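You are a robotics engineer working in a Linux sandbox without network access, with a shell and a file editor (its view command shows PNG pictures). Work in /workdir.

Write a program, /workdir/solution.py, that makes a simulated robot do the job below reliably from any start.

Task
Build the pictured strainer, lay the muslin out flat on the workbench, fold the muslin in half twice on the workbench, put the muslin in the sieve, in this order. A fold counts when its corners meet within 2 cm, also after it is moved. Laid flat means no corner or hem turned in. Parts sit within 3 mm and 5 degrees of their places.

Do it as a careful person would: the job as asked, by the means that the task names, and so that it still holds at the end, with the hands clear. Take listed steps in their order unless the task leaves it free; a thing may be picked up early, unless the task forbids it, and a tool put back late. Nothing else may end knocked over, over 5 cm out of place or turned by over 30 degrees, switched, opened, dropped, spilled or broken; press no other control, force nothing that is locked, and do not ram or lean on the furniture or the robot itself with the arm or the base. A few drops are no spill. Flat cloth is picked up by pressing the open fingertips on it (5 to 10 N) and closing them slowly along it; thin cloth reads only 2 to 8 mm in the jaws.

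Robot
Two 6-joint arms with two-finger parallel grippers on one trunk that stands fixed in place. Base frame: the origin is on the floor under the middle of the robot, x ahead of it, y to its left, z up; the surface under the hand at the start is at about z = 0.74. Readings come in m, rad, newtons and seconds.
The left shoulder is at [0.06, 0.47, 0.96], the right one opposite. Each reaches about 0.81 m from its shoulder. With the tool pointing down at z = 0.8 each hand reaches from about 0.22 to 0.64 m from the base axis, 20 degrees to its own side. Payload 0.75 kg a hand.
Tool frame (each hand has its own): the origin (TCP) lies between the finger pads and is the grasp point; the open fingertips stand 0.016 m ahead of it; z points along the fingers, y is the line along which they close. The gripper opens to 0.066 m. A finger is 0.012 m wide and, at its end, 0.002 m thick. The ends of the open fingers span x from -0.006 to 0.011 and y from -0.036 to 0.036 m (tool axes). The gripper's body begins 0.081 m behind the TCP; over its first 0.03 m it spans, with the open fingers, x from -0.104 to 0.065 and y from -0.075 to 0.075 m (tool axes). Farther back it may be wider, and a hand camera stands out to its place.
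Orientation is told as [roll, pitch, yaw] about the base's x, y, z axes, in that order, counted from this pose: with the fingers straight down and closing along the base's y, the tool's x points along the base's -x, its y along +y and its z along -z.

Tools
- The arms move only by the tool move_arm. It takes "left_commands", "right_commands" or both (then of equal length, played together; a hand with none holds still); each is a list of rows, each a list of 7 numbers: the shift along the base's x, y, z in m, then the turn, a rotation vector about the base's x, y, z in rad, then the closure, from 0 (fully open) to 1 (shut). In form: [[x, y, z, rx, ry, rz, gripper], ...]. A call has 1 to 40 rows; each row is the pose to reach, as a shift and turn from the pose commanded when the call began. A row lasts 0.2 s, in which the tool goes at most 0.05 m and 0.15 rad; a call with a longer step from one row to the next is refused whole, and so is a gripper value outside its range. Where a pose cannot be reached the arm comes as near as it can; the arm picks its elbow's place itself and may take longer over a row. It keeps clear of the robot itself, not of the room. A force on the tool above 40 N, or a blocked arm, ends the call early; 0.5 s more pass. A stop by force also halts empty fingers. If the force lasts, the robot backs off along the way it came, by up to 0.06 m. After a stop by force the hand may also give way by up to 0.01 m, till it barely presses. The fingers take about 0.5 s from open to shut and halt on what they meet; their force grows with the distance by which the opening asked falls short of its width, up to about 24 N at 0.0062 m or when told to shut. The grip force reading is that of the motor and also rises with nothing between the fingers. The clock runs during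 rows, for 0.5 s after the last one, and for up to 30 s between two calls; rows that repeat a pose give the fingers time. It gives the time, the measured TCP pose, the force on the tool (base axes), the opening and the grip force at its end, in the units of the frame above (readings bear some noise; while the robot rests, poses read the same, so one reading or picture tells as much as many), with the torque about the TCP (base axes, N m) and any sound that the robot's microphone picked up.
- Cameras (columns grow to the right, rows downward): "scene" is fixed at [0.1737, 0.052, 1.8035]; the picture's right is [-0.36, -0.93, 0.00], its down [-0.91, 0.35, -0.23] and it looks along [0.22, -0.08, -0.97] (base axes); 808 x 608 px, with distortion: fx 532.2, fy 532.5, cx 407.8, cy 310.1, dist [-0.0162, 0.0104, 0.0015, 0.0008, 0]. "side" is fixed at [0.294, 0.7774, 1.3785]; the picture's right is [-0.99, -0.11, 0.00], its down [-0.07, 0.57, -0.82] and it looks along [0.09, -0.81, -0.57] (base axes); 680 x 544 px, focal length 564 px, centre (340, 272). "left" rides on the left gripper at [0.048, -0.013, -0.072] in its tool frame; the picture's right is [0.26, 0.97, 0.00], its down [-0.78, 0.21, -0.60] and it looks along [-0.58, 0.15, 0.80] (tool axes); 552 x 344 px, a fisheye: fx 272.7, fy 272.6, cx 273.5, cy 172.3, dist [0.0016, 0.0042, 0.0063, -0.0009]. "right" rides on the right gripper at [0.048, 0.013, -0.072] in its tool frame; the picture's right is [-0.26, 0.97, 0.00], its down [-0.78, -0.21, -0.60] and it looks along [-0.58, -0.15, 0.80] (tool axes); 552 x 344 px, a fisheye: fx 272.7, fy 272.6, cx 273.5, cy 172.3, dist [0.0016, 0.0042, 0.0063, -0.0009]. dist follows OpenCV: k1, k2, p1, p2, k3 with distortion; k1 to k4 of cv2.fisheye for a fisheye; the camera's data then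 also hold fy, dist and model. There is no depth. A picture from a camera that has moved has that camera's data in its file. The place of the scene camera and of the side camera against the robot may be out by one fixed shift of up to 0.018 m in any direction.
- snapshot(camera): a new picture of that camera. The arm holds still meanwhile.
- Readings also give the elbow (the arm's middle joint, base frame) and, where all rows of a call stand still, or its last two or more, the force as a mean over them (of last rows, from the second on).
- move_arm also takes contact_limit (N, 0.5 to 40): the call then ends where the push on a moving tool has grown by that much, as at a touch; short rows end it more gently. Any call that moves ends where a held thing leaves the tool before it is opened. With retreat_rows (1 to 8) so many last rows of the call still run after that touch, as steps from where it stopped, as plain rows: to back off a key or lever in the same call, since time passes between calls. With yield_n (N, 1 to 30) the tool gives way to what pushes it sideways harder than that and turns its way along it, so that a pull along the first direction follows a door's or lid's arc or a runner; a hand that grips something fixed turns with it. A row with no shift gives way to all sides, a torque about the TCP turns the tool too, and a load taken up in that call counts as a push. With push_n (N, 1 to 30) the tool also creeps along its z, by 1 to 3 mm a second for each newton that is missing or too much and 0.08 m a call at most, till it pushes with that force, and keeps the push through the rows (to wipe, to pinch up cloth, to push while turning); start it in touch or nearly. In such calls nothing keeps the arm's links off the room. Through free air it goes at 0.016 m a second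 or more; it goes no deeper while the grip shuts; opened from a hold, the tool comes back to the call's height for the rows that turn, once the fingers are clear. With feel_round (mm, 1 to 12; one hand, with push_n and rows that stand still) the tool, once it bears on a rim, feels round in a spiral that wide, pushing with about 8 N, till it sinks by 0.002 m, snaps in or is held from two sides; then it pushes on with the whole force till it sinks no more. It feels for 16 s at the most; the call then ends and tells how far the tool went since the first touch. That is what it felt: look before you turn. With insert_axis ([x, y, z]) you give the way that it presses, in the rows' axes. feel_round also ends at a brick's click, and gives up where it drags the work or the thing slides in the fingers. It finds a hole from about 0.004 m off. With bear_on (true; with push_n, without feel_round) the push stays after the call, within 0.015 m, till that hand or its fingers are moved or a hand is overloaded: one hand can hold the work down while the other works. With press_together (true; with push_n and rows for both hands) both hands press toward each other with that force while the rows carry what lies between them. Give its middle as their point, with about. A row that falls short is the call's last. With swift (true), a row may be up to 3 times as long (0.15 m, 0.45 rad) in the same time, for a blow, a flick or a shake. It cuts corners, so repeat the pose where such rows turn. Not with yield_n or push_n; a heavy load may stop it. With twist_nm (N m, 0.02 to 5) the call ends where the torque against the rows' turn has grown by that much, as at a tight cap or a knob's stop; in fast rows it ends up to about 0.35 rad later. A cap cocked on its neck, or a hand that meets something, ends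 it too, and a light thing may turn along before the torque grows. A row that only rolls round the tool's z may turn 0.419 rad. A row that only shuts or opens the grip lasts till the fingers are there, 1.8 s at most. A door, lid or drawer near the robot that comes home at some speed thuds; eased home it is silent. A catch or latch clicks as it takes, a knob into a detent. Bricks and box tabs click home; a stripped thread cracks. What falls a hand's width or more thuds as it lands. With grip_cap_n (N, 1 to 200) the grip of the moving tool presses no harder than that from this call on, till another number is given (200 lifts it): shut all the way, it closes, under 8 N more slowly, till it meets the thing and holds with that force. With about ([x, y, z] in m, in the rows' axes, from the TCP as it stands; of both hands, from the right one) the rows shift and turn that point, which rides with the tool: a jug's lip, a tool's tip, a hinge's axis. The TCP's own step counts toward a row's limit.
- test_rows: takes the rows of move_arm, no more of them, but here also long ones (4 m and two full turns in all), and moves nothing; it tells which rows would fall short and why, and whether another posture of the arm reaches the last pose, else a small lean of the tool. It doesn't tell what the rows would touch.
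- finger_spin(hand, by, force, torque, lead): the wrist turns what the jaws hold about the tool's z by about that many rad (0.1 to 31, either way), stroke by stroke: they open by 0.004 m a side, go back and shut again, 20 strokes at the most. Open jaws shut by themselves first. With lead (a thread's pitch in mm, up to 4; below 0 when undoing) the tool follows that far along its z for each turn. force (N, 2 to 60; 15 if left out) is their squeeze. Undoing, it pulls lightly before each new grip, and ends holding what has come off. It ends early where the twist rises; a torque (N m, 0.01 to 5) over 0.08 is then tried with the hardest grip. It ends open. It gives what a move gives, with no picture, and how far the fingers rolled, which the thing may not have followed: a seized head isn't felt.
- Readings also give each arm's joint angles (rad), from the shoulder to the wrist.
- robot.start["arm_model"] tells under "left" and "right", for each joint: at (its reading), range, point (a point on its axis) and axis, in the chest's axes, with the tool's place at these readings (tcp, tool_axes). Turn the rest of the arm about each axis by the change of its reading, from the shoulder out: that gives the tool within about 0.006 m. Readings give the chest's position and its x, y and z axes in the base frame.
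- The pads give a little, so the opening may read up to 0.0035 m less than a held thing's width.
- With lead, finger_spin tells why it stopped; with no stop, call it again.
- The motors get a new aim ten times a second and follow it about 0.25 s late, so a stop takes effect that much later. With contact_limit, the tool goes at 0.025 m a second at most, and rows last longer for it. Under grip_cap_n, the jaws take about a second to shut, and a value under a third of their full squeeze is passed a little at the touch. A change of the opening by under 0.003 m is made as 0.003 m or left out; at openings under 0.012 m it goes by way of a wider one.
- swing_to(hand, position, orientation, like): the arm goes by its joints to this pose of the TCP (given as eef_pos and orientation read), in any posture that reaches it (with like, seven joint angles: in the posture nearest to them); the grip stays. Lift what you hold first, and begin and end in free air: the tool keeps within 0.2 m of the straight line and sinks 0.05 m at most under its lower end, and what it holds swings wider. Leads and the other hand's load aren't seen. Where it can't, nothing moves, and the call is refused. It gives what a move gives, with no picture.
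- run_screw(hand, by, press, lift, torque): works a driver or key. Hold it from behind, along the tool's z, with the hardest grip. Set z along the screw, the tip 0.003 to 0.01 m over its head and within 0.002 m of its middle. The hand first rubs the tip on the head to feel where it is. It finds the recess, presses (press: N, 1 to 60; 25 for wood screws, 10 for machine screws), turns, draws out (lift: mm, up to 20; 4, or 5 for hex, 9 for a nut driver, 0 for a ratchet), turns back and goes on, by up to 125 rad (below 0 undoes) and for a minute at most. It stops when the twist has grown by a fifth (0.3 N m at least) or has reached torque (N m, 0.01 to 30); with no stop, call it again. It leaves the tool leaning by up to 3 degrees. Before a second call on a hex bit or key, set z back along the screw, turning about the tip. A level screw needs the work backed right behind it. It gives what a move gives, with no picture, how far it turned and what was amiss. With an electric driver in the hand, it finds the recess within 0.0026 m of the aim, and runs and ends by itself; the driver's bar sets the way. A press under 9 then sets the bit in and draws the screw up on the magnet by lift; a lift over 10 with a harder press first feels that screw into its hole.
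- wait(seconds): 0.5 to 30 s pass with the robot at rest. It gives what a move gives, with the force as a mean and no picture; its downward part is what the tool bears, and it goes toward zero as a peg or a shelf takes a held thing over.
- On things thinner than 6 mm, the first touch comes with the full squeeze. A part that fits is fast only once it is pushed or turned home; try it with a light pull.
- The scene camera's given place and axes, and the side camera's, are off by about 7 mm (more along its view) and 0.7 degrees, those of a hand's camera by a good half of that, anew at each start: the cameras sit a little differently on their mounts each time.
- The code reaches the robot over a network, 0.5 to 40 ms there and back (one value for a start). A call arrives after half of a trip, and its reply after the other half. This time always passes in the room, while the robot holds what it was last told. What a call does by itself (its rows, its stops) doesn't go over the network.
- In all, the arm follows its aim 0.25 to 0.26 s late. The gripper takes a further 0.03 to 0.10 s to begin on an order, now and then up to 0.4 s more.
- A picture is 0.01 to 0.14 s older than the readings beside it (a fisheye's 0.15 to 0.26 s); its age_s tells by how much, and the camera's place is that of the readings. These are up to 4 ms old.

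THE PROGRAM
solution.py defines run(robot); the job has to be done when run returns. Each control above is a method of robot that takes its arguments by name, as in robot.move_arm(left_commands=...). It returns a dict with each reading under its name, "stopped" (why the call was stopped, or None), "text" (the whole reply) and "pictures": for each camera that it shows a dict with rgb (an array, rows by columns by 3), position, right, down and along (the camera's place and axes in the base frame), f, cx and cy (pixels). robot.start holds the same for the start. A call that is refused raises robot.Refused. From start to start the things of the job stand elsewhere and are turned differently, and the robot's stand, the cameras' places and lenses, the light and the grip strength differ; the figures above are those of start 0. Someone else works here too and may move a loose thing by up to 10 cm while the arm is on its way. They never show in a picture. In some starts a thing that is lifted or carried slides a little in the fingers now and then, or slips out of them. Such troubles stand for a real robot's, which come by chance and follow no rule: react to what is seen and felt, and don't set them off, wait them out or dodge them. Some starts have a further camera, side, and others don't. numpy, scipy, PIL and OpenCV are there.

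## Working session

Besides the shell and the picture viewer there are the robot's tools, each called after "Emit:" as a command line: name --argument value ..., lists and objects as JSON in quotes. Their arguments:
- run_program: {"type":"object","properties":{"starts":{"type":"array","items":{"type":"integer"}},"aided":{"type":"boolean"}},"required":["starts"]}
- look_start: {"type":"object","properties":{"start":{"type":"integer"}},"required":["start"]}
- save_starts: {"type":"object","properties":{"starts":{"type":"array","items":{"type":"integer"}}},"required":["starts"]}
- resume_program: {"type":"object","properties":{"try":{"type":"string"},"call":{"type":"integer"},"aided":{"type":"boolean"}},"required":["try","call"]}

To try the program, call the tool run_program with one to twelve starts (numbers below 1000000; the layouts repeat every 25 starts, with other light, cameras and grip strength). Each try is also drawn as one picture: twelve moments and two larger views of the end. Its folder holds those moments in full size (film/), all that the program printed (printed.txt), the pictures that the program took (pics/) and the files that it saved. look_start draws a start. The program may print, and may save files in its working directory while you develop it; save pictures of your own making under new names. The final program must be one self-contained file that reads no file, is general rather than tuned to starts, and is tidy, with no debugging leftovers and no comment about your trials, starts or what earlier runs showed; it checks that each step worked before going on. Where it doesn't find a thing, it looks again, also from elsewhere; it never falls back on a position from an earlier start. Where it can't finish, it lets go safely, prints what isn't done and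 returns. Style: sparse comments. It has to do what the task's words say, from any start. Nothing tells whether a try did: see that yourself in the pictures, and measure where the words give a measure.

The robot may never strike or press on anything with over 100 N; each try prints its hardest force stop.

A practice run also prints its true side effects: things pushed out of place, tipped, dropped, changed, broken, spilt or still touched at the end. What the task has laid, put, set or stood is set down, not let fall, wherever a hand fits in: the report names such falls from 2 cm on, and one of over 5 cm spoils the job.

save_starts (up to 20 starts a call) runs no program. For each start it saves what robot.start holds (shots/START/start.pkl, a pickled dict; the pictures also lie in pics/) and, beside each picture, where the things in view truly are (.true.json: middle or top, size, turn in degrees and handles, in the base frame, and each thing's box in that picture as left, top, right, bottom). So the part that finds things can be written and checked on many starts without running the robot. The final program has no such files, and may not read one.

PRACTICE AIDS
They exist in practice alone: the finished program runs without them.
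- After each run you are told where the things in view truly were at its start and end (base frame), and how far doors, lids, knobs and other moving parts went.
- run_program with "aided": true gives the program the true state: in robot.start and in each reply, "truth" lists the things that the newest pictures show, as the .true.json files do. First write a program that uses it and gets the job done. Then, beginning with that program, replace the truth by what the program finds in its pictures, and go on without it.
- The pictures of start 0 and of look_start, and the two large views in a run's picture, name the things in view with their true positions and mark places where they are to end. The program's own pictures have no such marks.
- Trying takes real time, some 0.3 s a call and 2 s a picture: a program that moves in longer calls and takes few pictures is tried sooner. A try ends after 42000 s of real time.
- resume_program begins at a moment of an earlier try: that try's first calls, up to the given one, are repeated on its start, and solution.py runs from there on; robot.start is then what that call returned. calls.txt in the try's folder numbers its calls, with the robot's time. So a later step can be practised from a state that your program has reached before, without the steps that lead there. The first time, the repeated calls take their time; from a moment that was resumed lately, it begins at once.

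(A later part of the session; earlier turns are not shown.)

```bash
cd /workdir; sed -n 420,670p src/fold.py
```

```text
        end = patch.middle + shift + turned(hem - 0.035 * normal - patch.middle, turn)
        first = shift + (self.BRINK + min(SIDE - 0.045, max(length - 0.025, SIDE - 0.075)) - 0.035 - self.local(end)[0]) * self.ahead
        start = hem - 0.035 * normal
        if norm(first) > 0.015:
            start = self.shove(patch.middle, patch.area, first, np.clip(turn, *np.array([-7, 7]) * norm(first)), 0.03)(start)
        out = self.world([min(self.BRINK + max(length - depth, 0.085) - 0.035, self.local(start)[0]), self.local(end)[1]])
        self.slide([start, out, out, end])

    def edge_from_home(self, patch, box, hand):
        """The corners at the ends of the near or of the left side, if the hands can pinch them."""
        tips = patch.tips(box)
        corners = self.pair(tips[0], tips[hand], hand)
        return corners if self.local(np.array([tips[0].p, tips[hand].p]))[:, 0].min() > self.NEAR + 0.004 and self.can_pinch(corners) else None

    def flatten(self, first=(1, AT_HEM)):
        """Works on the muslin until it lies flat; gives its near corners and its box."""
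        spreads = itertools.chain([first], itertools.cycle([(-1, TOP_LAYER), (-1, TOP_LAYER), (0, TOP_LAYER), (1, AT_HEM)]))
        tried, last, limit = set(), np.inf, 0.011
        for _ in range(60):
            patch = self.see('state')
            box, share = patch.square(self.leftward - self.ahead), patch.area / SIDE ** 2
            faults = np.maximum(patch.flaws(box) - 0.005, [patch.bluntness(tip) for tip in patch.tips(box)])
            dev_state(self, patch, box, faults)
            near, smooth = faults[:2].max(), share > 0.9 and faults.max() < limit
            corners = smooth and self.edge_from_home(patch, box, 1)
            if corners:
                return corners, box
            if 0.02 < near < last - 0.008:
                tried &= {'turn'}
            last, limit = near, min(limit + 0.001 * (faults.max() < 0.025), 0.018)
            try:
                if smooth and 'home' not in tried:
                    tried.add('home')
                    self.bring_home(patch, box)
                elif share > 0.58 and near > 0.009 and 'iron' not in tried:
                    tried.add('iron')
                    print('  iron')
                    self.iron(patch, box, min(0.05 + 1.6 * near, 0.12))
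                elif share < 0.64:
                    tried = set()
                    self.spread(*next(spreads))
                elif near > limit + 0.002 and 'wipe' not in tried:
                    tried.add('wipe')
                    for tip, fault in zip(patch.tips(box), faults[:2]):
                        if fault > limit + 0.002:
                            print('  wipe')
                            self.wipe(tip, WIPES[int(fault < 0.03):])
                elif faults[2:].max() > limit and 'turn' not in tried:
                    tried = {'turn'}
                    print('  turn')
                    self.bring_home(patch, np.roll(box, 1 if faults[3] > faults[2] else -1, 0))
                else:
                    tried = set()
                    self.relay(patch, box, faults)
            except Slip:
                print('  SLIP')
            self.put_down()
        raise Failure('the muslin does not lie flat')

    def relay(self, patch, box, faults):
        """Lays the cloth out anew by its best side, which is first turned to be the near or the left one."""
        first, hand = min(itertools.product((0, 1, -1), (1, -1)), key=lambda way: faults[way[0]] + faults[sum(way)] + 0.012 * abs(way[0]))
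        print('  relay', first, 'A' if hand > 0 else 'B')
        corners = not first and self.edge_from_home(patch, box, hand) or self.edge_from_home(*self.bring_home(patch, np.roll(box, -first, 0)), hand)
        if not corners:
            return self.spread(1, AT_HEM)
        self.take_edge(corners)
        self.lay()

    def land(self, box, spots, along, height, track=((0.04, 0.036), (0.012, 0.01), (0, 0))):
        """Sets the held edge down on the lower layer; spots are its places on that layer's box, which the hands' cameras follow."""
        shifts = {arm: np.zeros(2) for arm in spots}
        for d, h in track:
            self.draw({arm: at(p + shifts[arm], height) for arm, p in spots.items()}, along, [(d, h)], along, 0.01 + 0.4 * d)
            for arm, p in spots.items():
                near = self.close_up(arm, p + shifts[arm], 'land')
                if near:
                    shifts[arm] = near.align(box + shifts[arm], 0.015)[0] - box[0]
            print('  land', *[mm(s @ self.bench[:2, :2]) for s in shifts.values()])

    def first_fold(self, corners, box):
        """Lifts the near edge, lays the lower half of the cloth down and the upper half back on it."""
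        self.take_edge(corners, box)
        along, normal, width, length = *unit(box[[1, 3]] - box[0]), *norm(box[[1, 3]] - box[0])
        places = {arm: at(self.home - (grip.p - box[0]) @ along * self.leftward, (box[3] - grip.p) @ normal) for arm, grip in self.grips.items()}
        for _ in range(3):
            self.drape(places)
            hem = self.home + np.array([[0, 0], [width, 0], [width, 0.1], [0, 0.1]]) @ [-self.leftward, self.ahead]
            patch = self.silhouette(self.rig.look(None, 'half'), 0.003)
            hem = patch.align(hem, 0.04, 0.04, (3, 0, 1)) if patch else hem
            flaws = patch.flaws(hem + [[0], [0], [0.1], [0.1]] * unit(hem[3] - hem[0]), 0.07)[:2] if patch else np.zeros(2)
            dev_half(self, hem, flaws)
            if flaws.max() < 0.014:
                break
        axes = unit(hem[[1, 3]] - hem[0])
        spots = {arm: hem[0] + [(self.home - p[:2]) @ self.leftward + 0.001, length - p[2] - 0.01] @ axes for arm, p in places.items()}
        self.land(hem, spots, axes[1], 0.012)
        dev_held(self)
        self.release(self.left, self.right)
        dev_tips(self, 'raw1')
        self.withdraw()

    def folded(self, width):
        """The cloth's silhouette and box, if it lies folded to this width."""
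        patch = self.see('folded', 0.005)
        box = patch.quad(self.leftward - self.ahead)
        misfit = norm(np.roll(box, -1, 0) - box) - [width, SIDE / 2] * 2
        print('  folded', mm(misfit), mm(patch.flaws(box)), mm([patch.bluntness(tip) for tip in patch.tips(box)]))
        if np.abs(misfit).max() > 0.025:
            raise Slip
        return patch, box

    def second_fold(self):
        """Lays the right end of the strip over on its left end."""
        arm = self.right
        for ways in (BOTH_LAYERS, BOTH_LAYERS[1:], BOTH_LAYERS[1:]):
            patch, box = self.folded(SIDE)
            along, normal = unit(box[1] - box[0]), turned(unit(box[2] - box[1]), np.pi / 2)
            self.take({arm: patch.tip(box[1] + DEV['aside'] * unit(box[2] - box[1]), normal)}, ways, box)
            p = self.grips[arm].p
            self.draw({arm: at(p, 0.0)}, -along, DEV['track'], along, 0.015)
            view = self.rig.look(None, 'half')
            end = view.project(at(box[1] + np.mgrid[0.01:0.04:0.002, 0.005:0.08:0.002].T @ unit(box[[0, 2]] - box[1]), BENCH + 0.002))
            print('  left behind', round(sample(creamy(view), end).mean(), 2), round(sample(green(view), end).mean(), 2))
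            if sample(creamy(view) - green(view), end).mean() < 0.1:
                break
            self.draw({arm: at(p, 0.0)}, -along, [(0.1, 0.042), (0.05, 0.048), (0, 0.012)], along, 0.015)
            self.put_down()
        else:
            raise Slip
        spot = ((box[1] - p) @ along + DEV['short2']) * along + cross(along, p - box[1]) * unit(box[3] - box[0])
        seen, stub = self.silhouette(view, 0.003), box[[0, 0, 3, 3]] + [[0], [0.1], [0.1], [0]] * along
        stub = seen.align(stub, 0.025, 0.04, (2, 3, 0)) if seen else stub
        print('  stub', mm(self.local(stub[0]) - self.local(box[0])))
        self.land(stub, {arm: stub[0] + spot}, along, 0.02, ((0.04, 0.016), (0.012, 0.014), (0, 0.012), (0, 0)))
        dev_tips(self, 'held2')
        self.release(arm)
        self.rig.look(arm, 'released')
        dev_tips(self, 'raw2')
        self.wipe(Corner(stub[0] + 0.008 * unit(stub[3] - stub[0]), turned(along, 0.45)), WIPES)
        self.withdraw(arm)

    def wipe(self, corner, strokes):
        """Pins the cloth with one finger and strokes it toward a corner with the other."""
        for how in [how for how in strokes if self.can_pinch({self.right: corner}, how)]:
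            grasps = self.grasps({self.right: corner}, how)
            self.visit({arm: shifted(T, 0.045 * UP) for arm, (T, e) in grasps.items()}, grip=0.8)
            self.stroke(grasps, how, np.linspace(0.013, how.gap, 7), 0.045)

    def plan_scoop(self, w):
        """The best way to scoop under a hem that crosses the bench's edge at w."""
        arm, angles = self.left, np.mgrid[0.1:0.91:0.1, 0.52:0.95:0.07, 0:0.65:0.08].reshape(3, -1).T
        for scoop in sorted((Scoop(arm, self.world([self.BRINK, w - 0.01]), self.ahead, *a) for a in angles), key=lambda scoop: scoop.cost):
            outer, inner = self.world([[self.BRINK - scoop.out - 0.006, w + d] for d in (0.016, -0.026)])
            poses = scoop.way_out(*self.lookout(w))[::-1]
            poses += [scoop.pose(outer, -scoop.dip), scoop.pose(inner, -scoop.dip), scoop.pose(inner + 0.008 * self.ahead, 0.004, 0)]
            body = np.vstack([apply(T, HAND_CORNERS[16:]) for T in poses[-3:]])
            if (body[:, 0].min() > 0.11 and np.all((body[:, 2] > BENCH + 0.011) | (self.local(body)[:, 0] < self.BRINK - 0.012))
                    and np.all(scoop.q - arm.errors > LOW + 0.05) and scoop.q[3] + scoop.q[5] < 0
                    and min(gap_to(T, self.hands.obstacles) for T in poses) > 0.002 and dev_count() and self.rig.allows(arm, poses)):
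                print('  stance', scoop.angles, mm([scoop.out, scoop.dip, scoop.under]), scoop.q[3:].round(2), DEV.pop('count', 0))
                return scoop
        raise Failure('there is no room to pick the folded muslin up')

    def lookout(self, w):
        """Where the left hand sees the bench's edge at w from, and a place above that."""
        return at(self.world([self.BRINK - 0.006, w + 0.05]), 0.03), at(self.world([self.BRINK + 0.015, w + 0.03]), 0.1)

    def see_brink(self, w):
        """Where the left hand's camera has a hem that crosses the bench's edge near w."""
        view = self.rig.look(self.left, 'brink')
        eye, (u, v) = at(self.local(view.eye), view.eye[2] - BENCH), np.mgrid[-0.045:0.025:0.0005, 0.03:-0.06:-0.0005]
        pixels = view.project(at(self.world(np.stack([self.BRINK + u, w + v], -1)), BENCH + 0.001))
        cloth, bare = (sample(np.float32(layer), pixels) for layer in (creamy(view), green(view)))
        hem = np.argmax(np.cumsum(0.5 - cloth[88:100].mean(0)))
        if not 16 < hem < 110:
            raise Slip
        beside = bare[:, max(hem - 32, 0):hem - 12] > 0.5
        under = self.BRINK + u[np.argmax(np.cumsum(0.5 - beside.mean(1))), 0]
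        off = eye[0] + (under - eye[0]) * (1 + self.THICK / eye[2]) - self.BRINK
        print('  brink', mm([off, v[0, hem]]), '#', view.number)
        return np.array([self.BRINK + off * (abs(off) < 0.009), w + v[0, hem]])

    def jut(self, box, goal):
        """Slides the packet till its loose corners jut over the bench's edge, pressing so far off its middle that they come to lead."""
        for _ in range(4):
            turn = wrap(Scoop.ASKEW + heading(self.ahead - self.leftward) - heading(box[2] - box[0]))
            turn = np.clip(turn, *np.array([-8, 8]) * norm(goal - box[0]))
            moved = self.shove(box.mean(0), (SIDE / 2) ** 2, goal - turned(box[0] - box.mean(0), turn) - box.mean(0), turn, 0.015)
            self.withdraw(self.right)
            patch, box = self.silhouette(self.rig.look(None, 'jut'), 0.005), moved(box)
            for reach in (0.025, 0.01) if patch else ():
                box = patch.align(box, reach, 0.1, (1, 2, 3))
            dev_jut(self, box[0], goal, box)
            if np.all(np.abs(self.local(box[0]) - self.local(goal)) < [0.004, 0.01]):
                return box
        raise Slip

    def scoop(self):
        """Takes the four loose corners by their faces, with one finger passing under them all."""
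        arm, w = self.left, min(self.local(self.home)[1], self.EDGE - 0.048)
        scoop, (patch, box) = self.plan_scoop(w), self.folded(SIDE / 2)
        box = self.jut(patch.align(box, 0.01, 0.1, (1, 2, 3)), self.world([self.BRINK - scoop.jut, w - scoop.jut * scoop.ASKEW]))
        way_in, inward = scoop.way_out(*self.lookout(w))[::-1], unit(box[2] - box[0])
        self.visit({arm: way_in[0]}, grip=0.0)
        self.rig.play({arm: way_in})
        spot, out, dip, under = self.see_brink(w), scoop.out, scoop.dip, scoop.under
        track = [(out, -0.03, 0.015, GAPE)] + [(out, -0.012, h, GAPE) for h in (0.003, -0.012, -dip)] + [(out, d, -dip, GAPE) for d in np.linspace(-0.003, under, 3)]
        track += [(out, under, h, GAPE - 0.9 * (h + dip)) for h in np.linspace(-dip, 0.002, 5)]
        track += [(out - 0.008 * t, under + 0.005 * t, 0.003, 0.034) for t in (0.5, 1)]
        track += [(*track[-1][:2], 0.005, gap) for gap in (0.027, 0.02, 0.013, 0.006, 0, 0, 0)]
        poses = [scoop.pose(self.world(spot - [u, d]), h, gap) for u, d, h, gap in track]
        self.rig.play({arm: poses[:4]}, gain=0, dogged=True)
        dev_low(self, spot)
        self.rig.play({arm: poses[4:7]}, gain=0, dogged=True)
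        dev_low(self, spot)
        self.rig.play({arm: poses[7:14]}, {arm: [1 - row[3] / GAPE for row in track[7:14]]}, gain=0, dogged=True)
        dev_low(self, spot)
        self.rig.play({arm: poses[14:]}, {arm: [1 - row[3] / GAPE for row in track[14:]]}, gain=0, dogged=True)
        dev_scooped(self)
        self.grips[arm] = grip = Grip(arm, arm.pose, arm.tip[:2], -unit(arm.pose[:2, 1]), inward)
        if not self.holds(arm):
            raise Slip
        self.rig.play({arm: scoop.way_out(at(grip.p, 0.01), at(grip.p + 0.04 * inward, 0.12), 0.0)})

    def carry(self):
        """Lifts the packet by its loose corners and lays it in the sieve, with the hand slanting as it did when it took them."""
        arm, length, mesh = self.left, SIDE / np.sqrt(2) - 0.028, SEAT + MESH - BENCH
        way = unit(self.ahead - self.leftward)
        way = max(unit(np.array(CORNERS) @ self.job.stand[:2, :2].T), key=lambda d: d @ way)
        self.draw({arm: at(arm.tip, 0.0)}, way, [(0.01, length), (0, mesh + length + 0.06)], None, 0.025)
        dev_tips(self, 'up')
        self.grips[arm].face(way)
        end = at(self.job.stand[:2, 3] - (length / 2 - 0.026) * way - 0.006 * turned(way, np.pi / 2) - 0.01 * self.leftward, mesh)
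        self.draw({arm: end}, way, [(length + 0.012, length + 0.06), (length + 0.012, length + 0.02)])
        side(self.rig, 'hang')
        self.draw({arm: end}, way, [(length + 0.008, length), (length - 0.02, length - 0.012), (0.35 * length, 0.5 * length), (0.008, 0.035)], way, 0.02)
        e, down = at(-unit(arm.pose[:2, 1]), 0.0), end + (BENCH + 0.01) * UP - arm.tip
        T = shifted(rocked(arm.pose, e, np.arcsin(-arm.pose[2, 1]) - DEV['rock']), down)
        self.rig.go(arm, T, step=0.012)
        self.rig.look(arm, 'laid')
        dev_tips(self, 'down')
        track = np.array([(0, 0), (0, 0), (10, 2), (22, 8), (32, 18), (36, 50)]) / 1000
        self.rig.play({arm: [shifted(T, h * UP - d * e - 0.01 * T[:3, 1]) for d, h in track]}, {arm: [1 - 0.02 / GAPE] * len(track)}, gain=0, dogged=True)
```

```bash
cd /workdir; cat src/dev.py src/exp29.py src/exp30.py src/job.py; cat mk.sh
```

```text
import pickle, os
np.set_printoptions(linewidth=200, suppress=True, precision=4)
LOG=[]
KNOWN={}
def print(*a):
    with open('log.txt','a') as f: f.write(' '.join(str(x) for x in a)+'\n')
def note_truth(T):
    legs=[t for t in T if t['name']=='bamboo leg']
    if legs: KNOWN['legs']=legs
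    KNOWN.update({t['name']:t for t in T[::-1]})
_look=Rig.look
def look(self,arm=None,tag=''):
    name=arm.name if arm else 'scene'
    r=self.robot.snapshot(camera=name);T=r.get('truth') or []
    if not KNOWN: note_truth(self.robot.start.get('truth') or [])
    note_truth(T)
    view=View(r['pictures'][name])
    if arm: view.pose=arm.pose@arm.mount
    elif self.scene_pose is not None: view.pose=self.scene_pose
    import sys
    tag=tag or sys._getframe(1).f_code.co_name
    LOG.append(1);view.number=len(LOG);view.truth=T
    state={a.name:dict(pose=a.pose,q=a.q,errors=a.errors,mount=a.mount,width=a.width) for a in self.arms}
    pickle.dump((name,tag,dict(r['pictures'][name],pose=view.pose,state=state,calls=CALLS[0]),T),open('snap%03d.pkl'%len(LOG),'wb'))
    return view
Rig.look=look
def side(rig,tag=''):
    try: r=rig.robot.snapshot(camera='side')
    except rig.robot.Refused: return
    LOG.append(1);pickle.dump(('side',tag,r['pictures']['side'],r.get('truth') or []),open('snap%03d.pkl'%len(LOG),'wb'))
CALLS=[0]
_take=Rig.take
def take(self,reply):
    self.clock=reply['clock']
    import re,sys
    where=[]
    fr=sys._getframe(1)
    while fr: where.append(fr.f_code.co_name);fr=fr.f_back
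    where='<'.join(w for w in where if w not in('send','play','move','go','travel','run','<module>'))[:28]
    if reply['stopped']: print('   STOP',round(reply['clock'],1),where,reply['stopped'][8:52])
    for m in re.findall(r'(\w+) hand out of reach[^(]*\(([^)]*)',reply['text']): 
        if reply['clock']>DEV.get('short',0)+3: print('   SHORT',round(reply['clock'],1),where,m[0],m[1][:30])
        DEV['short']=reply['clock']
    return _take(self,reply)
Rig.take=take
def save_state(job,name='state.pkl'):
    pickle.dump(dict(arms={a.name:(a.errors,a.mount,a.nominal) for a in job.rig.arms},scene=job.rig.scene_pose,stand=job.stand,board=job.board,known=KNOWN),open(name,'wb'))
def load_state(job,name):
    d=pickle.load(open(name,'rb'))
    for a in job.rig.arms: a.errors,a.mount,a.nominal=d['arms'][a.name]
    job.rig.scene_pose,job.stand,job.board=d['scene'],d['stand'],d['board'];KNOWN.update(d['known'])
def true_stand():
    s=KNOWN['drip stand'];return level([*s['centre'][:2],np.radians(s['yaw']+90)],BOARD)
def dev_leg(b,view,corner):
    if 'legs' not in KNOWN: return ''
    S=true_stand();want=np.array([corner[0]*.0875,corner[1]*.0875,SOCKET_FLOOR+LEG/2])
    d,t=min(((apply(inv(S),t['centre'])-want,t['tilt']) for t in KNOWN['legs']),key=lambda x:norm(x[0]))
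    return 'TRUE',(d*1000).round(1),t
def dev_sieve(b,view):
    t=[t for t in view.truth if t['name']=='sieve' and 'centre' in t]
    if not t: return ''
    t=t[0];S=true_stand()
    return 'TRUE',(apply(inv(S),t['centre'])*1000).round(1),t['tilt'],wrap(t['yaw']-KNOWN['drip stand']['yaw'],90),t['foot_top_z']

def start_no():
    import re
    return int(re.search(r'start(\d+)',os.getcwd())[1])
def quick(job):
    name=f'/workdir/states/{start_no()}.pkl'
    if os.path.exists(name): load_state(job,name);job.park()
    else: job.calibrate();save_state(job)
def mus():
    m=KNOWN['muslin'];return np.array(m['own_corners']),m.get('lies_open')
def true_corners(f):
    G=f.job.stand@inv(true_stand());c=apply(G,mus()[0]);c[:,2]=mus()[0][:,2];return c
def try_build(job):
    job.calibrate();save_state(job)
    b=Builder(job)
    try: b.legs();b.sieve()
    except Failure as e:
        print('FAIL',e);job.rig.jaws({a:0.06 for a in job.rig.arms});job.park()
    save_state(job,'built.pkl')
    print('end',job.rig.clock)
def mm(x): return np.round(np.asarray(x)*1000).astype(int)

import itertools
DEV=dict(away=0,sieve=0,tries=22,aside=0.064,track=[(.05,.048),(.1,.042),(.135,.032)],jut=.034,short2=.003,rock=.6,bite=.02,edge=0,on=0,thin=0.00115,beyond=0.002)
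def ordered(f,box):
    c=true_corners(f);ways=[np.roll(c[::d],k,0) for d in (1,-1) for k in range(4)]
    return min(ways,key=lambda x:np.sum(np.minimum(norm(x[:,:2]-box),.15)))
def dev_pinch(f,grasps,how):
    for arm in grasps: f.rig.look(arm,'pinched')
    c=true_corners(f);name=[n+str(w.index(how)) for n,w in (('H',AT_HEM),('T',TOP_LAYER),('B',BOTH_LAYERS)) if how in w][0]
    print('  pinch',name,*[f'{a.name[0]}{a.width*1000:.1f} t{np.sort(mm(norm(c-a.tip)))[0]} s{np.degrees(f.grips[a].skew):.0f}' for a,(T,e) in grasps.items()],'#',len(LOG))
def dev_hang(f):
    f.rig.look(None,'hang');side(f.rig,'hang');c=true_corners(f);out=[]
    for a in f.rig.arms:
        i=np.argmin(norm(c-a.tip));b=min([(i+1)%4,(i-1)%4],key=lambda m:c[m,2]);out.append(norm(c[b]-a.tip))
    print('  hang',mm(out),'f',*[round(float(np.dot(a.force[:2],f.leftward))) for a in f.rig.arms])
def dev_state(f,patch,box,flaws):
    if f.rig.clock>DEV.get('limit',1e9): raise Failure('time')
    if patch.area<.5*SIDE**2: return print('state',round(f.rig.clock),mus()[1],'#',len(LOG))
    c=ordered(f,box);d=norm(c[:,:2]-box-.004*unit(box.mean(0)-box))
    print('state',round(f.rig.clock),mus()[1],*[f'{mm(x)}/{mm(y)}z{mm(p[2]-BENCH)}' for x,y,p in zip(flaws,d,c)],'at',mm(f.local(box[0])-f.local(f.home)),'#',len(LOG))
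def dev_half(f,hem,flaws):
    c=true_corners(f);low=c[np.argsort(c[:,2])[:2]];low=low[np.argsort(-low[:,1])];o=f.local(f.home);wide=norm(hem[1]-hem[0])>.2
    print('  half',mm(flaws),'seen',mm(f.local(hem[:2])-o).ravel(),'off',mm(f.local(low[:,:2])-f.local(hem[:1+wide])).ravel(),'#',len(LOG))
    if wide: DEV['low']=[int(np.argmin(norm(c-p))) for p in low]
def dev_tips(f,tag):
    f.rig.look(None,tag);c=true_corners(f);a,b=DEV.get('low',(0,1));d=(b-a)%4;c=c[[a,(a-d)%4,(b+d)%4,b]];loc=f.local(c[:,:2])
    if tag.endswith('1'): print(tag.upper(),round(f.rig.clock),'L',mm(loc[1]-loc[0]),'R',mm(loc[2]-loc[3]),'z',mm(c[:,2]-BENCH),'#',len(LOG))
    else: print(tag.upper(),round(f.rig.clock),mm(loc[0]-f.local(f.home if tag!='end' else f.job.stand[:2,3])),*mm(loc[1:]-loc[0]),'z',mm(c[:,2]-BENCH),'gap',mm(norm(loc[:,None]-loc).max()),mm(norm(c[:,None]-c).max()),'#',len(LOG))
def trace_build(*a):
    with open('build.txt','a') as f: f.write(' '.join(str(x) for x in a)+'\n')
DEV_ASIDE=[0,0,0,0]
def resumed(robot,run='031'):
    old=pickle.load(open(f'/workdir/shots/{start_no()%25}/start.pkl','rb'))
    robot.start['pictures']=old['pictures']
    for k in old: robot.start.setdefault(k,old[k])
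    job=Job(robot);load_state(job,f'/workdir/runs/{run}_start{start_no()}/built.pkl')
    f=Folder(job);job.rig.clock=0
    f.follow_strainer();f.home=f.choose_home();f.withdraw()
    return f
def measure(f,xy):
    arm=f.right;T=f.hands.stances({arm:f.wish(arm,xy,0.0)})[arm];f.visit({arm:shifted(T,0.03*UP)},grip=0.9);f.rig.go(arm,shifted(T,0.008*UP),step=0.015);z=[]
    for n in (5,15):
        f.rig.play({arm:[T]*3},forces={arm:[-0.7*n*UP,-n*UP,-n*UP]},dogged=True);z.append(round((arm.tip[2]-BENCH)*1000,1))
    f.rig.go(arm,shifted(T,0.03*UP),step=0.015,gain=0);return [float(x) for x in z]

def dev_held(f):
    for a in f.rig.arms: f.rig.look(a,'held')
    c=true_corners(f);B=f.bench[:3,:3]
    print('  held',*[a.name[0]+' '+' '.join(str(mm((p-a.tip)@B)) for p in c[np.argsort(c[:,2])] if norm(p-a.tip)<.07) for a in f.rig.arms])
def dev_inspect(f,box,ks,tag):
    ends={arm:Corner(box[k],unit(box.mean(0)-box[k] if len(ks)<2 else unit(box[k-1]-box[k])+unit(box[k-3]-box[k])),slant=arm.side*np.pi/4*(len(ks)>1)) for arm,k in ks.items()}
    if not f.can_pinch(ends): return print('  no inspect')
    f.visit({arm:shifted(T,0.04*UP-0.02*at(T[:2,2],0.0)-0.017*e) for arm,(T,e) in f.grasps(ends,AT_HEM[0]).items()},grip=0.0)
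    for arm in ends: f.rig.look(arm,tag)
    f.withdraw(*ends)
def layers(f):
    c=true_corners(f);a,b=DEV.get('low',(0,1));d=(b-a)%4;return c[[a,(a-d)%4,(b+d)%4,b]]
def dev_low(f,spot):
    a=f.left;f.rig.look(a,'low');p=apply(a.pose,[0,a.width/2,TIP]);print('  low',mm([*(f.local(p[:2])-spot),p[2]-BENCH]),'tips',*[mm([*(f.local(c[:2])-spot),c[2]-BENCH]) for c in layers(f)])
def dev_scooped(f):
    a=f.left;f.rig.look(a,'pinched')
    print('  scooped',round(a.width*1000,1),*[mm((p-a.tip)@a.pose[:3,:3]) for p in layers(f)],'#',len(LOG))
def dev_jut(f,tip,goal,box):
    print('  jutted',mm(f.local(tip)-f.local(goal)),'true',mm(f.local(layers(f)[0,:2])-f.local(goal)),round(np.degrees(heading(box[1]-box[0])-heading(-f.leftward))),'#',len(LOG))
def endgame(f):
    f.second_fold();dev_tips(f,'fold2')
    f.scoop();f.carry();f.rig.look(f.left,'inspect3');f.withdraw();dev_tips(f,'end')
    trace_build('  end', dev_sieve(None, f.rig.look()), [dev_leg(None, None, c)[1:] for c in CORNERS])
def from_strip(robot,run):
    f=resumed(robot,run);c=true_corners(f);o=np.argsort(-c[:,1]);a=min(o[:2],key=lambda k:c[k,2]);DEV['low']=[a,[k for k in o[2:] if (k-a)%2][0]]
    dev_tips(f,'fold1');return f
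def dev_count():
    DEV['count']=DEV.get('count',0)+1;return True
def failed(e):
    import traceback;print('FAIL',repr(e),[(x.name,x.lineno) for x in traceback.extract_tb(e.__traceback__)])

def run(robot):
    try:
        if robot.start['clock']>100: f=from_strip(robot,'058')
        else:
            job=Job(robot);rig=job.rig
            job.calibrate();save_state(job)
            b=Builder(job);b.legs();b.sieve()
            save_state(job,'built.pkl');print('built',round(rig.clock))
            f=Folder(job);print('home',mm(f.local(f.home)));DEV['limit']=rig.clock+300
            f.make_room();f.withdraw()
            f.first_fold(*f.flatten())
        endgame(f)
    except Exception as e: failed(e)

def run(robot):
  import json
  job=Job(robot);rig=job.rig;job.park();rig.scene_pose=View(robot.start['pictures']['scene']).pose
  for n in (0,9,10,13,18,21,5,6,20,24):
    S={t['name']:t for t in json.load(open(f'/workdir/shots/{n}/pics/000_scene.true.json'))['things']}['drip stand']
    job.stand=level([*S['centre'][:2],wrap(np.radians(S['yaw']),np.pi/2)],BOARD);job.board=job.stand@BOARD_FROM_STAND
    if n in (0,9,18,6,24): job.stand=job.stand@level([.045,.045,0])
    f=Folder(job);f.withdraw(f.left);print(n)
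    try: f.plan_scoop(min(f.local(f.home)[1], f.EDGE - 0.048))
    except Exception as e: failed(e)


class Job:
    def __init__(self, robot):
        self.rig = Rig(robot)
        self.left, self.right = self.rig.arms
        self.stand = self.board = None

    def rest(self, arm):
        return frame(rotz(arm.side * 0.2) @ DOWN, [0.22, arm.side * 0.55, 1.1])

    def park(self, *arms):
        arms = [arm for arm in arms or self.rig.arms if apart(arm.pose, self.rest(arm))[0] > 0.03 or not arm.synced]
        paths = {arm: [shifted(arm.pose, max(1.0 - arm.p[2], 0) * UP), self.rest(arm)] for arm in arms if arm.synced or arm.p[2] < 0.97}
        if paths:
            self.rig.move(paths, step=0.048)
        for arm in arms:
            if not arm.synced:
                self.rig.swing(arm, self.rest(arm))

    def calibrate(self):
        for _ in range(3):
            self.park()
            self.rig.scene_pose = None
            scene = self.rig.look()
            stand, seen = find_stand(scene)
            if seen < 0.45:
                continue
            survey = Survey(self.rig, scene, stand)
            for arm in self.rig.arms:
                good = survey.calibrate(arm)
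                self.park(arm)
                if not good:
                    break
            else:
                self.stand, self.board = survey.part(0, survey.x), survey.part(1, survey.x)
                self.survey = survey
                return
        raise Failure('the drip stand was not found')

    def relocate(self):
        """Parks the hands and follows the stand and the board if they have been moved."""
        self.park()
        view = self.rig.look()
        near = locate(view, STAND_EDGES, flat(self.stand), BOARD, 0.009, 0.06)
        stand, seen = near if near[1] > 0.55 else max(near, find_stand(view), key=lambda fit: fit[1])
        if seen > 0.4 and norm(apply(stand, STAND_EDGES.points) - apply(self.stand, STAND_EDGES.points)).max() > 0.003:
            self.stand = stand
        board, sure = locate(view, BOARD_EDGES, flat(self.board), BOARD, 0.009, 0.06)
        if sure < 0.5:
            board, sure = locate(view, BOARD_EDGES, flat(self.stand @ BOARD_FROM_STAND), BOARD, 0.03, 0.15)
        trace_build('relocate', seen, sure, (stand - self.stand)[:2, 3] * 1000, (board - self.board)[:2, 3] * 1000)
        if sure > 0.5 and apart(board, self.board)[0] > 0.003:
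            self.board = board
#!/bin/bash
cd /workdir; cat src/base.py src/edges.py src/arm.py src/reach.py src/parts.py src/calib.py $(ls src/cloth.py 2>/dev/null) src/job.py $(ls src/build.py src/fold.py 2>/dev/null) "$@" > solution.py; python3 -m py_compile solution.py
```

```bash
cd /workdir; cat src/arm.py
```

```text
HAND = 0.2
UPPER, FORE, KINK = np.hypot(0.06, 0.3), 0.3, np.arctan2(0.06, 0.3)
LOW = np.array([-2.9, -1.7, 0.45, -2.9, -1.7, -2.9])
HIGH = np.array([2.9, 1.19, 2.95, 2.9, 2.1, 2.9])
STICTION = np.array([3.0, 18.0, 7.0, 1.0, 4.0, 3.5]) * 1e-3
STIFFNESS = np.array([60.0, 150.0, 330.0, 30.0, 60.0, 30.0])
PAD = np.array([0.0025, 0.0, 0.0])


def spin(axis, a):
    c, s = np.cos(a), np.sin(a)
    return np.array([[c, 0, s], [0, 1, 0], [-s, 0, c]] if axis == 1 else [[c, -s, 0], [s, c, 0], [0, 0, 1]])


def between(A, B, t):
    return frame(rot(t * rotvec(B[:3, :3] @ A[:3, :3].T)) @ A[:3, :3], A[:3, 3] + t * (B[:3, 3] - A[:3, 3]))


def apart(A, B):
    return norm(B[:3, 3] - A[:3, 3]), norm(rotvec(B[:3, :3] @ A[:3, :3].T))


def shifted(T, d):
    return frame(T[:3, :3], T[:3, 3] + d)


class Arm:
    """One arm's kinematics and state. Poses are those of the pads' middle, with the joints' errors taken out."""

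    def __init__(self, name, start):
        self.name, self.side = name, 1 if name == 'left' else -1
        self.shoulder = np.array(start['arm_model'][name]['point'][1]) + start['chest position']
        self.errors = np.zeros(6)
        self.read(start)
        self.aim, self.synced = self.told, False
        self.bias, self.stiction, self.drag = np.array([0, 0.005, 0.002, 0, 0.001, 0]), STICTION.copy(), np.zeros(6)
        self.grip = float(np.clip(1 - self.width / GAPE, 0, 1))
        self.mount = self.nominal = inv(self.pose) @ View(start['pictures'][name]).pose

    def read(self, reply):
        n, s = self.name, -self.side
        self.told = told = frame(Rotation.from_euler('xyz', reply[n + '_orientation']).as_matrix() @ DOWN, reply[n + '_eef_pos'])
        joints = np.array(reply[n + '_joint angles'])[[0, 1, 3, 4, 5, 6]] * [s, 1, 1, s, 1, s]
        self.q = self.ik(shifted(told, told[:3, :3] @ PAD), joints)
        if np.abs(self.q - joints).max() > 0.02:
            self.q = joints
        self.force = np.array(reply[n + '_force'])
        self.width = reply[n + '_width']

    def chain(self, q):
        """Shoulder, elbow and wrist points, and the tool's pose."""
        R = spin(2, q[0]) @ spin(1, q[1])
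        elbow = self.shoulder + R @ [0.06, 0.0, 0.3]
        R = R @ spin(1, q[2])
        wrist = elbow + FORE * R[:, 2]
        R = R @ spin(2, q[3]) @ spin(1, q[4]) @ spin(2, q[5])
        return np.array([self.shoulder, elbow, wrist]), frame(R, wrist + R @ (PAD + [0, 0, HAND]))

    def fk(self, q):
        return self.chain(q)[1]

    def ik(self, T, near=None):
        near, most = (np.zeros(6), 2.3) if near is None else (near, np.pi / 2)
        w = apply(T, -PAD - [0, 0, HAND]) - self.shoulder
        bend = np.arccos(np.clip((w @ w - UPPER ** 2 - FORE ** 2) / (2 * UPPER * FORE), -1, 1))
        lift = np.arctan2(np.hypot(w[0], w[1]), w[2]) - np.arctan2(FORE * np.sin(bend), UPPER + FORE * np.cos(bend))
        M = (spin(2, heading(w)) @ spin(1, lift + bend)).T @ T[:3, :3]
        pitch, roll = np.arccos(np.clip(M[2, 2], -1, 1)), np.arctan2(M[1, 2], M[0, 2])
        if abs(wrap(roll - near[3])) > most:
            pitch, roll = -pitch, roll + np.pi
        roll = near[3] + wrap(roll - near[3])
        twist = heading(((spin(2, roll) @ spin(1, pitch)).T @ M)[:, 0])
        return np.array([heading(w), lift - KINK, bend + KINK, roll, pitch, near[5] + wrap(twist - near[5])])

    def reaches(self, T, margin=0.0):
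        q = self.ik(T) - self.errors
        return bool(np.all(q > LOW + margin) and np.all(q < HIGH - margin) and (q[4] > 0.3 or abs(np.sin(q[3]) * np.sin(q[4])) < 0.04))

    def awkward(self, R, p):
        """A cost for each of many poses: infinite out of range, and growing as the wrist straightens out of the arm's plane."""
        w = p - R @ (PAD + [0, 0, HAND]) - self.shoulder
        bend = np.arccos(np.clip((norm(w) ** 2 - UPPER ** 2 - FORE ** 2) / (2 * UPPER * FORE), -1, 1))
        lift = np.arctan2(norm(w[:, :2]), w[:, 2]) - np.arctan2(FORE * np.sin(bend), UPPER + FORE * np.cos(bend))
        out = at(unit(w[:, :2]), 0.0)
        forearm = np.sin(lift + bend)[:, None] * out + np.cos(lift + bend)[:, None] * UP
        across = np.cross(UP, out)
        aside, under, along = (np.sum(R[:, :, 2] * axis, -1) for axis in (across, np.cross(across, forearm), forearm))
        pitch, roll = np.arccos(np.clip(along, -1, 1)), np.abs(np.arctan2(aside, under))
        fine = (lift - KINK - self.errors[1] < HIGH[1]) & (pitch < HIGH[4] - 0.1) & (((pitch > 0.38) & (roll < 1.9)) | (np.abs(aside) < 0.012))
        return np.where(fine, np.maximum(0.6 - pitch, 0) + 0.3 * np.maximum(roll - 0.8, 0), np.inf)

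    @property
    def pose(self):
        return self.fk(self.q + self.errors)

    @property
    def p(self):
        return self.pose[:3, 3]

    @property
    def tip(self):
        return apply(self.pose, [0, 0, TIP])

    def sag(self, q):
        """How far the command must lead the joints against gravity."""
        joints, T = self.chain(q)
        out = np.hypot(*(np.vstack([joints, T[:3, 3]]) - self.shoulder)[:, :2].T)
        hand = 0.65 * out[2] + 0.35 * out[3]
        return -np.array([0, 0.032 * out[1] + 0.013 * out[2] + 0.04 * hand, 0.006 * out[2] + 0.018 * hand - 0.024 * out[1], 0, 0, 0])

    def strain(self, q, force):
        """How far the command must lead the joints for the hand to push with a force."""
        torque = np.array([(self.fk(q + d) - self.fk(q))[:3, 3] @ force for d in np.eye(6) * 1e-6]) / 1e-6
        return torque / STIFFNESS

    def guess_aim(self, stuck):
        """After a stop or a row that fell short, the commanded pose can only be guessed from the joints."""
        C = self.fk(self.q + self.sag(self.q) + self.bias + stuck * self.stiction * self.drag)
        self.aim, self.synced = shifted(C, -C[:3, :3] @ PAD), False

    def commands(self, poses, forces=None):
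        """What to command so that the hand passes through these poses; also the joints' last goals and directions."""
        q, drag, out = self.q, np.zeros(6), []
        lead = self.ik(shifted(self.aim, self.aim[:3, :3] @ PAD), q) - q - self.sag(q) - self.bias
        lead = np.clip(lead, -self.stiction, self.stiction)
        for k, T in enumerate(poses):
            goal = self.ik(T, q + self.errors) - self.errors
            ahead = goal if forces is None else self.ik(shifted(T, 0.002 * unit(forces[k] - 1e-6 * UP)), q + self.errors) - self.errors
            drag, q = np.where(np.abs(ahead - q) > 0.001, np.sign(ahead - q), drag), np.where(np.abs(goal - q) > 0.001, goal, q)
            c = q + self.sag(q) + self.bias + np.where(drag == 0, lead, self.stiction * drag)
            C = self.fk(c if forces is None else c + self.strain(q, forces[k]))
            out.append(shifted(C, -C[:3, :3] @ PAD))
        return out, q, drag

    def row(self, T, grip):
        return np.r_[(T - self.aim)[:3, 3], rotvec(T[:3, :3] @ self.aim[:3, :3].T), grip].tolist()

    def learn(self, start, goal, drag, gain):
        """Updates the friction model from where the joints came to rest in free air."""
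        miss = gain * np.clip(goal - self.q, -0.6 * STICTION - 0.002, 0.6 * STICTION + 0.002) * (drag != 0)
        turned = (drag * self.drag < 0) * np.where(np.abs(goal - start) < 0.06, 0.5, 0.3)
        self.stiction = np.clip(self.stiction + turned * drag * miss, 0.4 * STICTION, 1.7 * STICTION)
        self.bias = np.clip(self.bias + (1 - turned) * miss, -0.01 - STICTION, 0.01 + STICTION)

    def bearing(self, p):
        return heading(np.asarray(p)[:2] - self.shoulder[:2])

    def hold(self, tip, yaw=None, lean=0.0, most=1.3):
        """Pose with the fingertips at a point and the closing line level, leaning out no more than the reach needs."""
        yaw = self.bearing(tip) if yaw is None else yaw
        out = 1.0 if abs(wrap(yaw - self.bearing(tip))) <= np.pi / 2 else -1.0
        for a in np.arange(lean, max(most, lean) + 0.001, 0.03):
            R = spin(2, yaw) @ spin(1, -out * a) @ DOWN
            T = frame(R, tip - TIP * R[:, 2])
            if self.reaches(T):
                break
        return T

    def body(self, q):
        """Balls that cover the arm and hand: middles and radii."""
        joints, T = self.chain(q)
        t = np.linspace(0, 1, 7)[:, None]
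        hand = [[0, 0, 0], [0, 0, -0.05], [0, 0, -0.1], [0, 0, -0.15], [-0.08, 0, -0.1], [0.05, 0, -0.085],
                [0, 0.055, -0.1], [0, -0.055, -0.1]]
        balls = np.vstack([joints[0] + t * (joints[1] - joints[0]), joints[1] + t * (joints[2] - joints[1]), apply(T, hand)])
        return balls, np.array([0.06] * 7 + [0.045] * 7 + [0.02, 0.04, 0.055, 0.05, 0.04, 0.025, 0.03, 0.03])

    def hides(self, eye, points, q=None):
        """Which points the arm hides from an eye."""
        balls, radii = self.body(self.q + self.errors if q is None else q)
        ray = np.asarray(points) - eye
        t = np.clip((balls - eye) @ ray.T / np.sum(ray * ray, -1), 0, 1)
        return np.any(norm(eye + t[..., None] * ray - balls[:, None]) < radii[:, None], 0)


class Rig:
    """Moves the arms and takes pictures."""

    def __init__(self, robot):
        self.robot = robot
        self.left, self.right = self.arms = Arm('left', robot.start), Arm('right', robot.start)
        self.scene_pose, self.halted = None, False

    def other(self, arm):
        return self.left if arm is self.right else self.right

    def take(self, reply):
        for arm in self.arms:
            arm.read(reply)
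        return reply

    def play(self, plans, grips=None, forces=None, gain=0.8, **options):
        """Plays one pose a row for each arm in plans; grips and forces give its closures and pushes by row."""
        grips, forces = grips or {}, forces or {}
        aims = {arm: arm.commands(poses, forces.get(arm)) for arm, poses in plans.items()}
        starts = {arm: arm.q for arm in plans}
        reply = self.send({arm: list(zip(aims[arm][0], grips.get(arm, [arm.grip] * len(plans[arm])))) for arm in plans}, **options)
        for arm, (_, goal, drag) in aims.items():
            free = gain and arm not in forces and not self.halted
            if free and arm.synced:
                arm.learn(starts[arm], goal, drag, gain)
            arm.drag = np.where(drag == 0, arm.drag, drag)
            if free and not arm.synced and np.all(drag[:3] != 0):
                arm.guess_aim(1.0)
        return reply

    def send(self, rows, dogged=False, swift=False):
        """Commands rows of pose and closure. It goes on after a row that falls short, and when dogged after a stop too."""
        done, count, mishaps = 0, len(next(iter(rows.values()))), 0
        while done < count:
            part, owners = {arm: [(arm.aim, arm.grip)] for arm in rows}, []
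            for i in range(done, count):
                steps = [apart(part[arm][-1][0], rows[arm][i][0]) for arm in rows]
                n = int(np.ceil(max(max(d / 0.049, w / 0.147, 1e-3) for d, w in steps) / (3 if swift else 1)))
                if len(owners) + n > 40:
                    break
                for arm, way in part.items():
                    way += [(between(way[-1][0], rows[arm][i][0], j / n), rows[arm][i][1]) for j in range(1, n + 1)]
                owners += [i] * n
            commands = {arm.name + '_commands': [arm.row(*row) for row in way[1:]] for arm, way in part.items()}
            reply = self.take(self.robot.move_arm(**commands, **({'swift': True} if swift else {})))
            short = [arm for arm in rows if arm.name + ' hand out of reach' in reply['text']]
            self.halted = bool(reply['stopped'] or short)
            row = self.halted and re.search(r'row (\d+)', reply['stopped'] or reply['text'].split('out of reach')[1])
            last = min(int(row[1]), len(owners)) if row else len(owners)
            for arm, way in part.items():
                arm.aim, arm.grip = way[last]
                if reply['stopped'] or arm in short:
                    arm.guess_aim(0.0 if reply['stopped'] else 0.5)
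            done, mishaps = owners[last - 1] + 1, mishaps + self.halted
            if mishaps > 8 or (reply['stopped'] and not dogged):
                break
        return reply

    def allows(self, arm, poses):
        """Whether the robot would follow these poses, which it doesn't where it comes too near itself."""
        rows = [arm.row(T, arm.grip) for T in arm.commands(poses)[0]]
        return 'would fall short' not in self.robot.test_rows(**{arm.name + '_commands': rows})['text']

    def swing(self, arm, T):
        """Goes to a pose by an absolute command, so that the commanded pose is known again."""
        aim = arm.commands([T])[0][0]
        q = arm.ik(T) * [-arm.side, 1, 1, -arm.side, 1, -arm.side]
        angles = Rotation.from_matrix(aim[:3, :3] @ DOWN).as_euler('xyz')
        self.take(self.robot.swing_to(hand=arm.name, position=aim[:3, 3].tolist(), orientation=angles.tolist(),
                                      like=np.insert(q, 2, 0.0).tolist()))
        arm.aim, arm.synced = aim, True

    def press(self, goals, newtons, rows=3):
        """Pushes straight down with hands that bear on something at about these poses."""
        forces = -UP * np.linspace(0, newtons, rows + 1)[1:, None]
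        return self.play({arm: [T] * rows for arm, T in goals.items()}, forces={arm: forces for arm in goals})

    def move(self, paths, step=0.04, grip=None, rest=0, **options):
        """Leads each arm in paths through its poses; the arms pass them together and ease into the last."""
        paths = {arm: [arm.pose, *poses] for arm, poses in paths.items()}
        count = len(next(iter(paths.values())))
        spans = [max(max(d / step, w / max(0.125, 3 * step - 0.02), 1e-6) for d, w in (apart(*p[i:i + 2]) for p in paths.values()))
                 for i in range(count - 1)]
        marks = np.r_[0, np.cumsum(spans)]
        ease = [e for e in (0.5, 0.12) if e < 0.7 * marks[-1] and e * step > 0.002]
        top = marks[-1] - (ease[0] if ease else 0)
        times = [*np.linspace(0, top, int(np.ceil(top)) + 1)[1:], *(marks[-1] - np.array([*ease[1:], 0] if ease else []))]
        times += [marks[-1]] * rest
        index = np.clip(np.searchsorted(marks, times) - 1, 0, count - 2)
        plans = {arm: [between(p[i], p[i + 1], (t - marks[i]) / spans[i]) for i, t in zip(index, times)]
                 for arm, p in paths.items()}
        return self.play(plans, None if grip is None else {arm: [grip] * len(times) for arm in plans}, **options)

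    def go(self, arm, *poses, **options):
        return self.move({arm: poses}, **options)

    def ease_down(self, arm, goal):
        """Comes down to a pose so that every joint arrives turning as it would on the further way down."""
        q = arm.ik(goal, arm.q)
        turn = arm.ik(shifted(goal, -0.012 * UP), q) - q
        turn += np.where(turn < -1e-4, -0.007, 0.007)
        return self.play({arm: [arm.fk(q - turn * t) for t in (1, 1, 1, 0.8, 0.6, 0.4, 0.25, 0.13, 0.05, 0)]}, gain=0.55)

    def settle(self, goals, within=0.001, tries=3):
        """Corrects what is left between the hands and their goals."""
        for _ in range(tries):
            off = {arm: [T] for arm, T in goals.items() if apart(arm.pose, T)[0] > within or apart(arm.pose, T)[1] > 12 * within}
            if not off:
                break
            self.move(off)

    def jaws(self, widths, rows=1, **options):
        """Opens or shuts hands to these widths, evenly over so many rows."""
        ramps = {arm: np.linspace(arm.grip, np.clip(1 - w / GAPE, 0, 1), rows + 1)[1:] for arm, w in widths.items()}
        return self.send({arm: [(arm.aim, g) for g in ramp] for arm, ramp in ramps.items()}, **options)

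    def wait(self, seconds):
        return self.take(self.robot.wait(seconds=seconds))

    def look(self, arm=None):
        """A picture from a hand's camera or the scene camera, with the camera's calibrated pose."""
        name = arm.name if arm else 'scene'
        view = View(self.robot.snapshot(camera=name)['pictures'][name])
        if arm:
            view.pose = arm.pose @ arm.mount
        elif self.scene_pose is not None:
            view.pose = self.scene_pose
        return view
```

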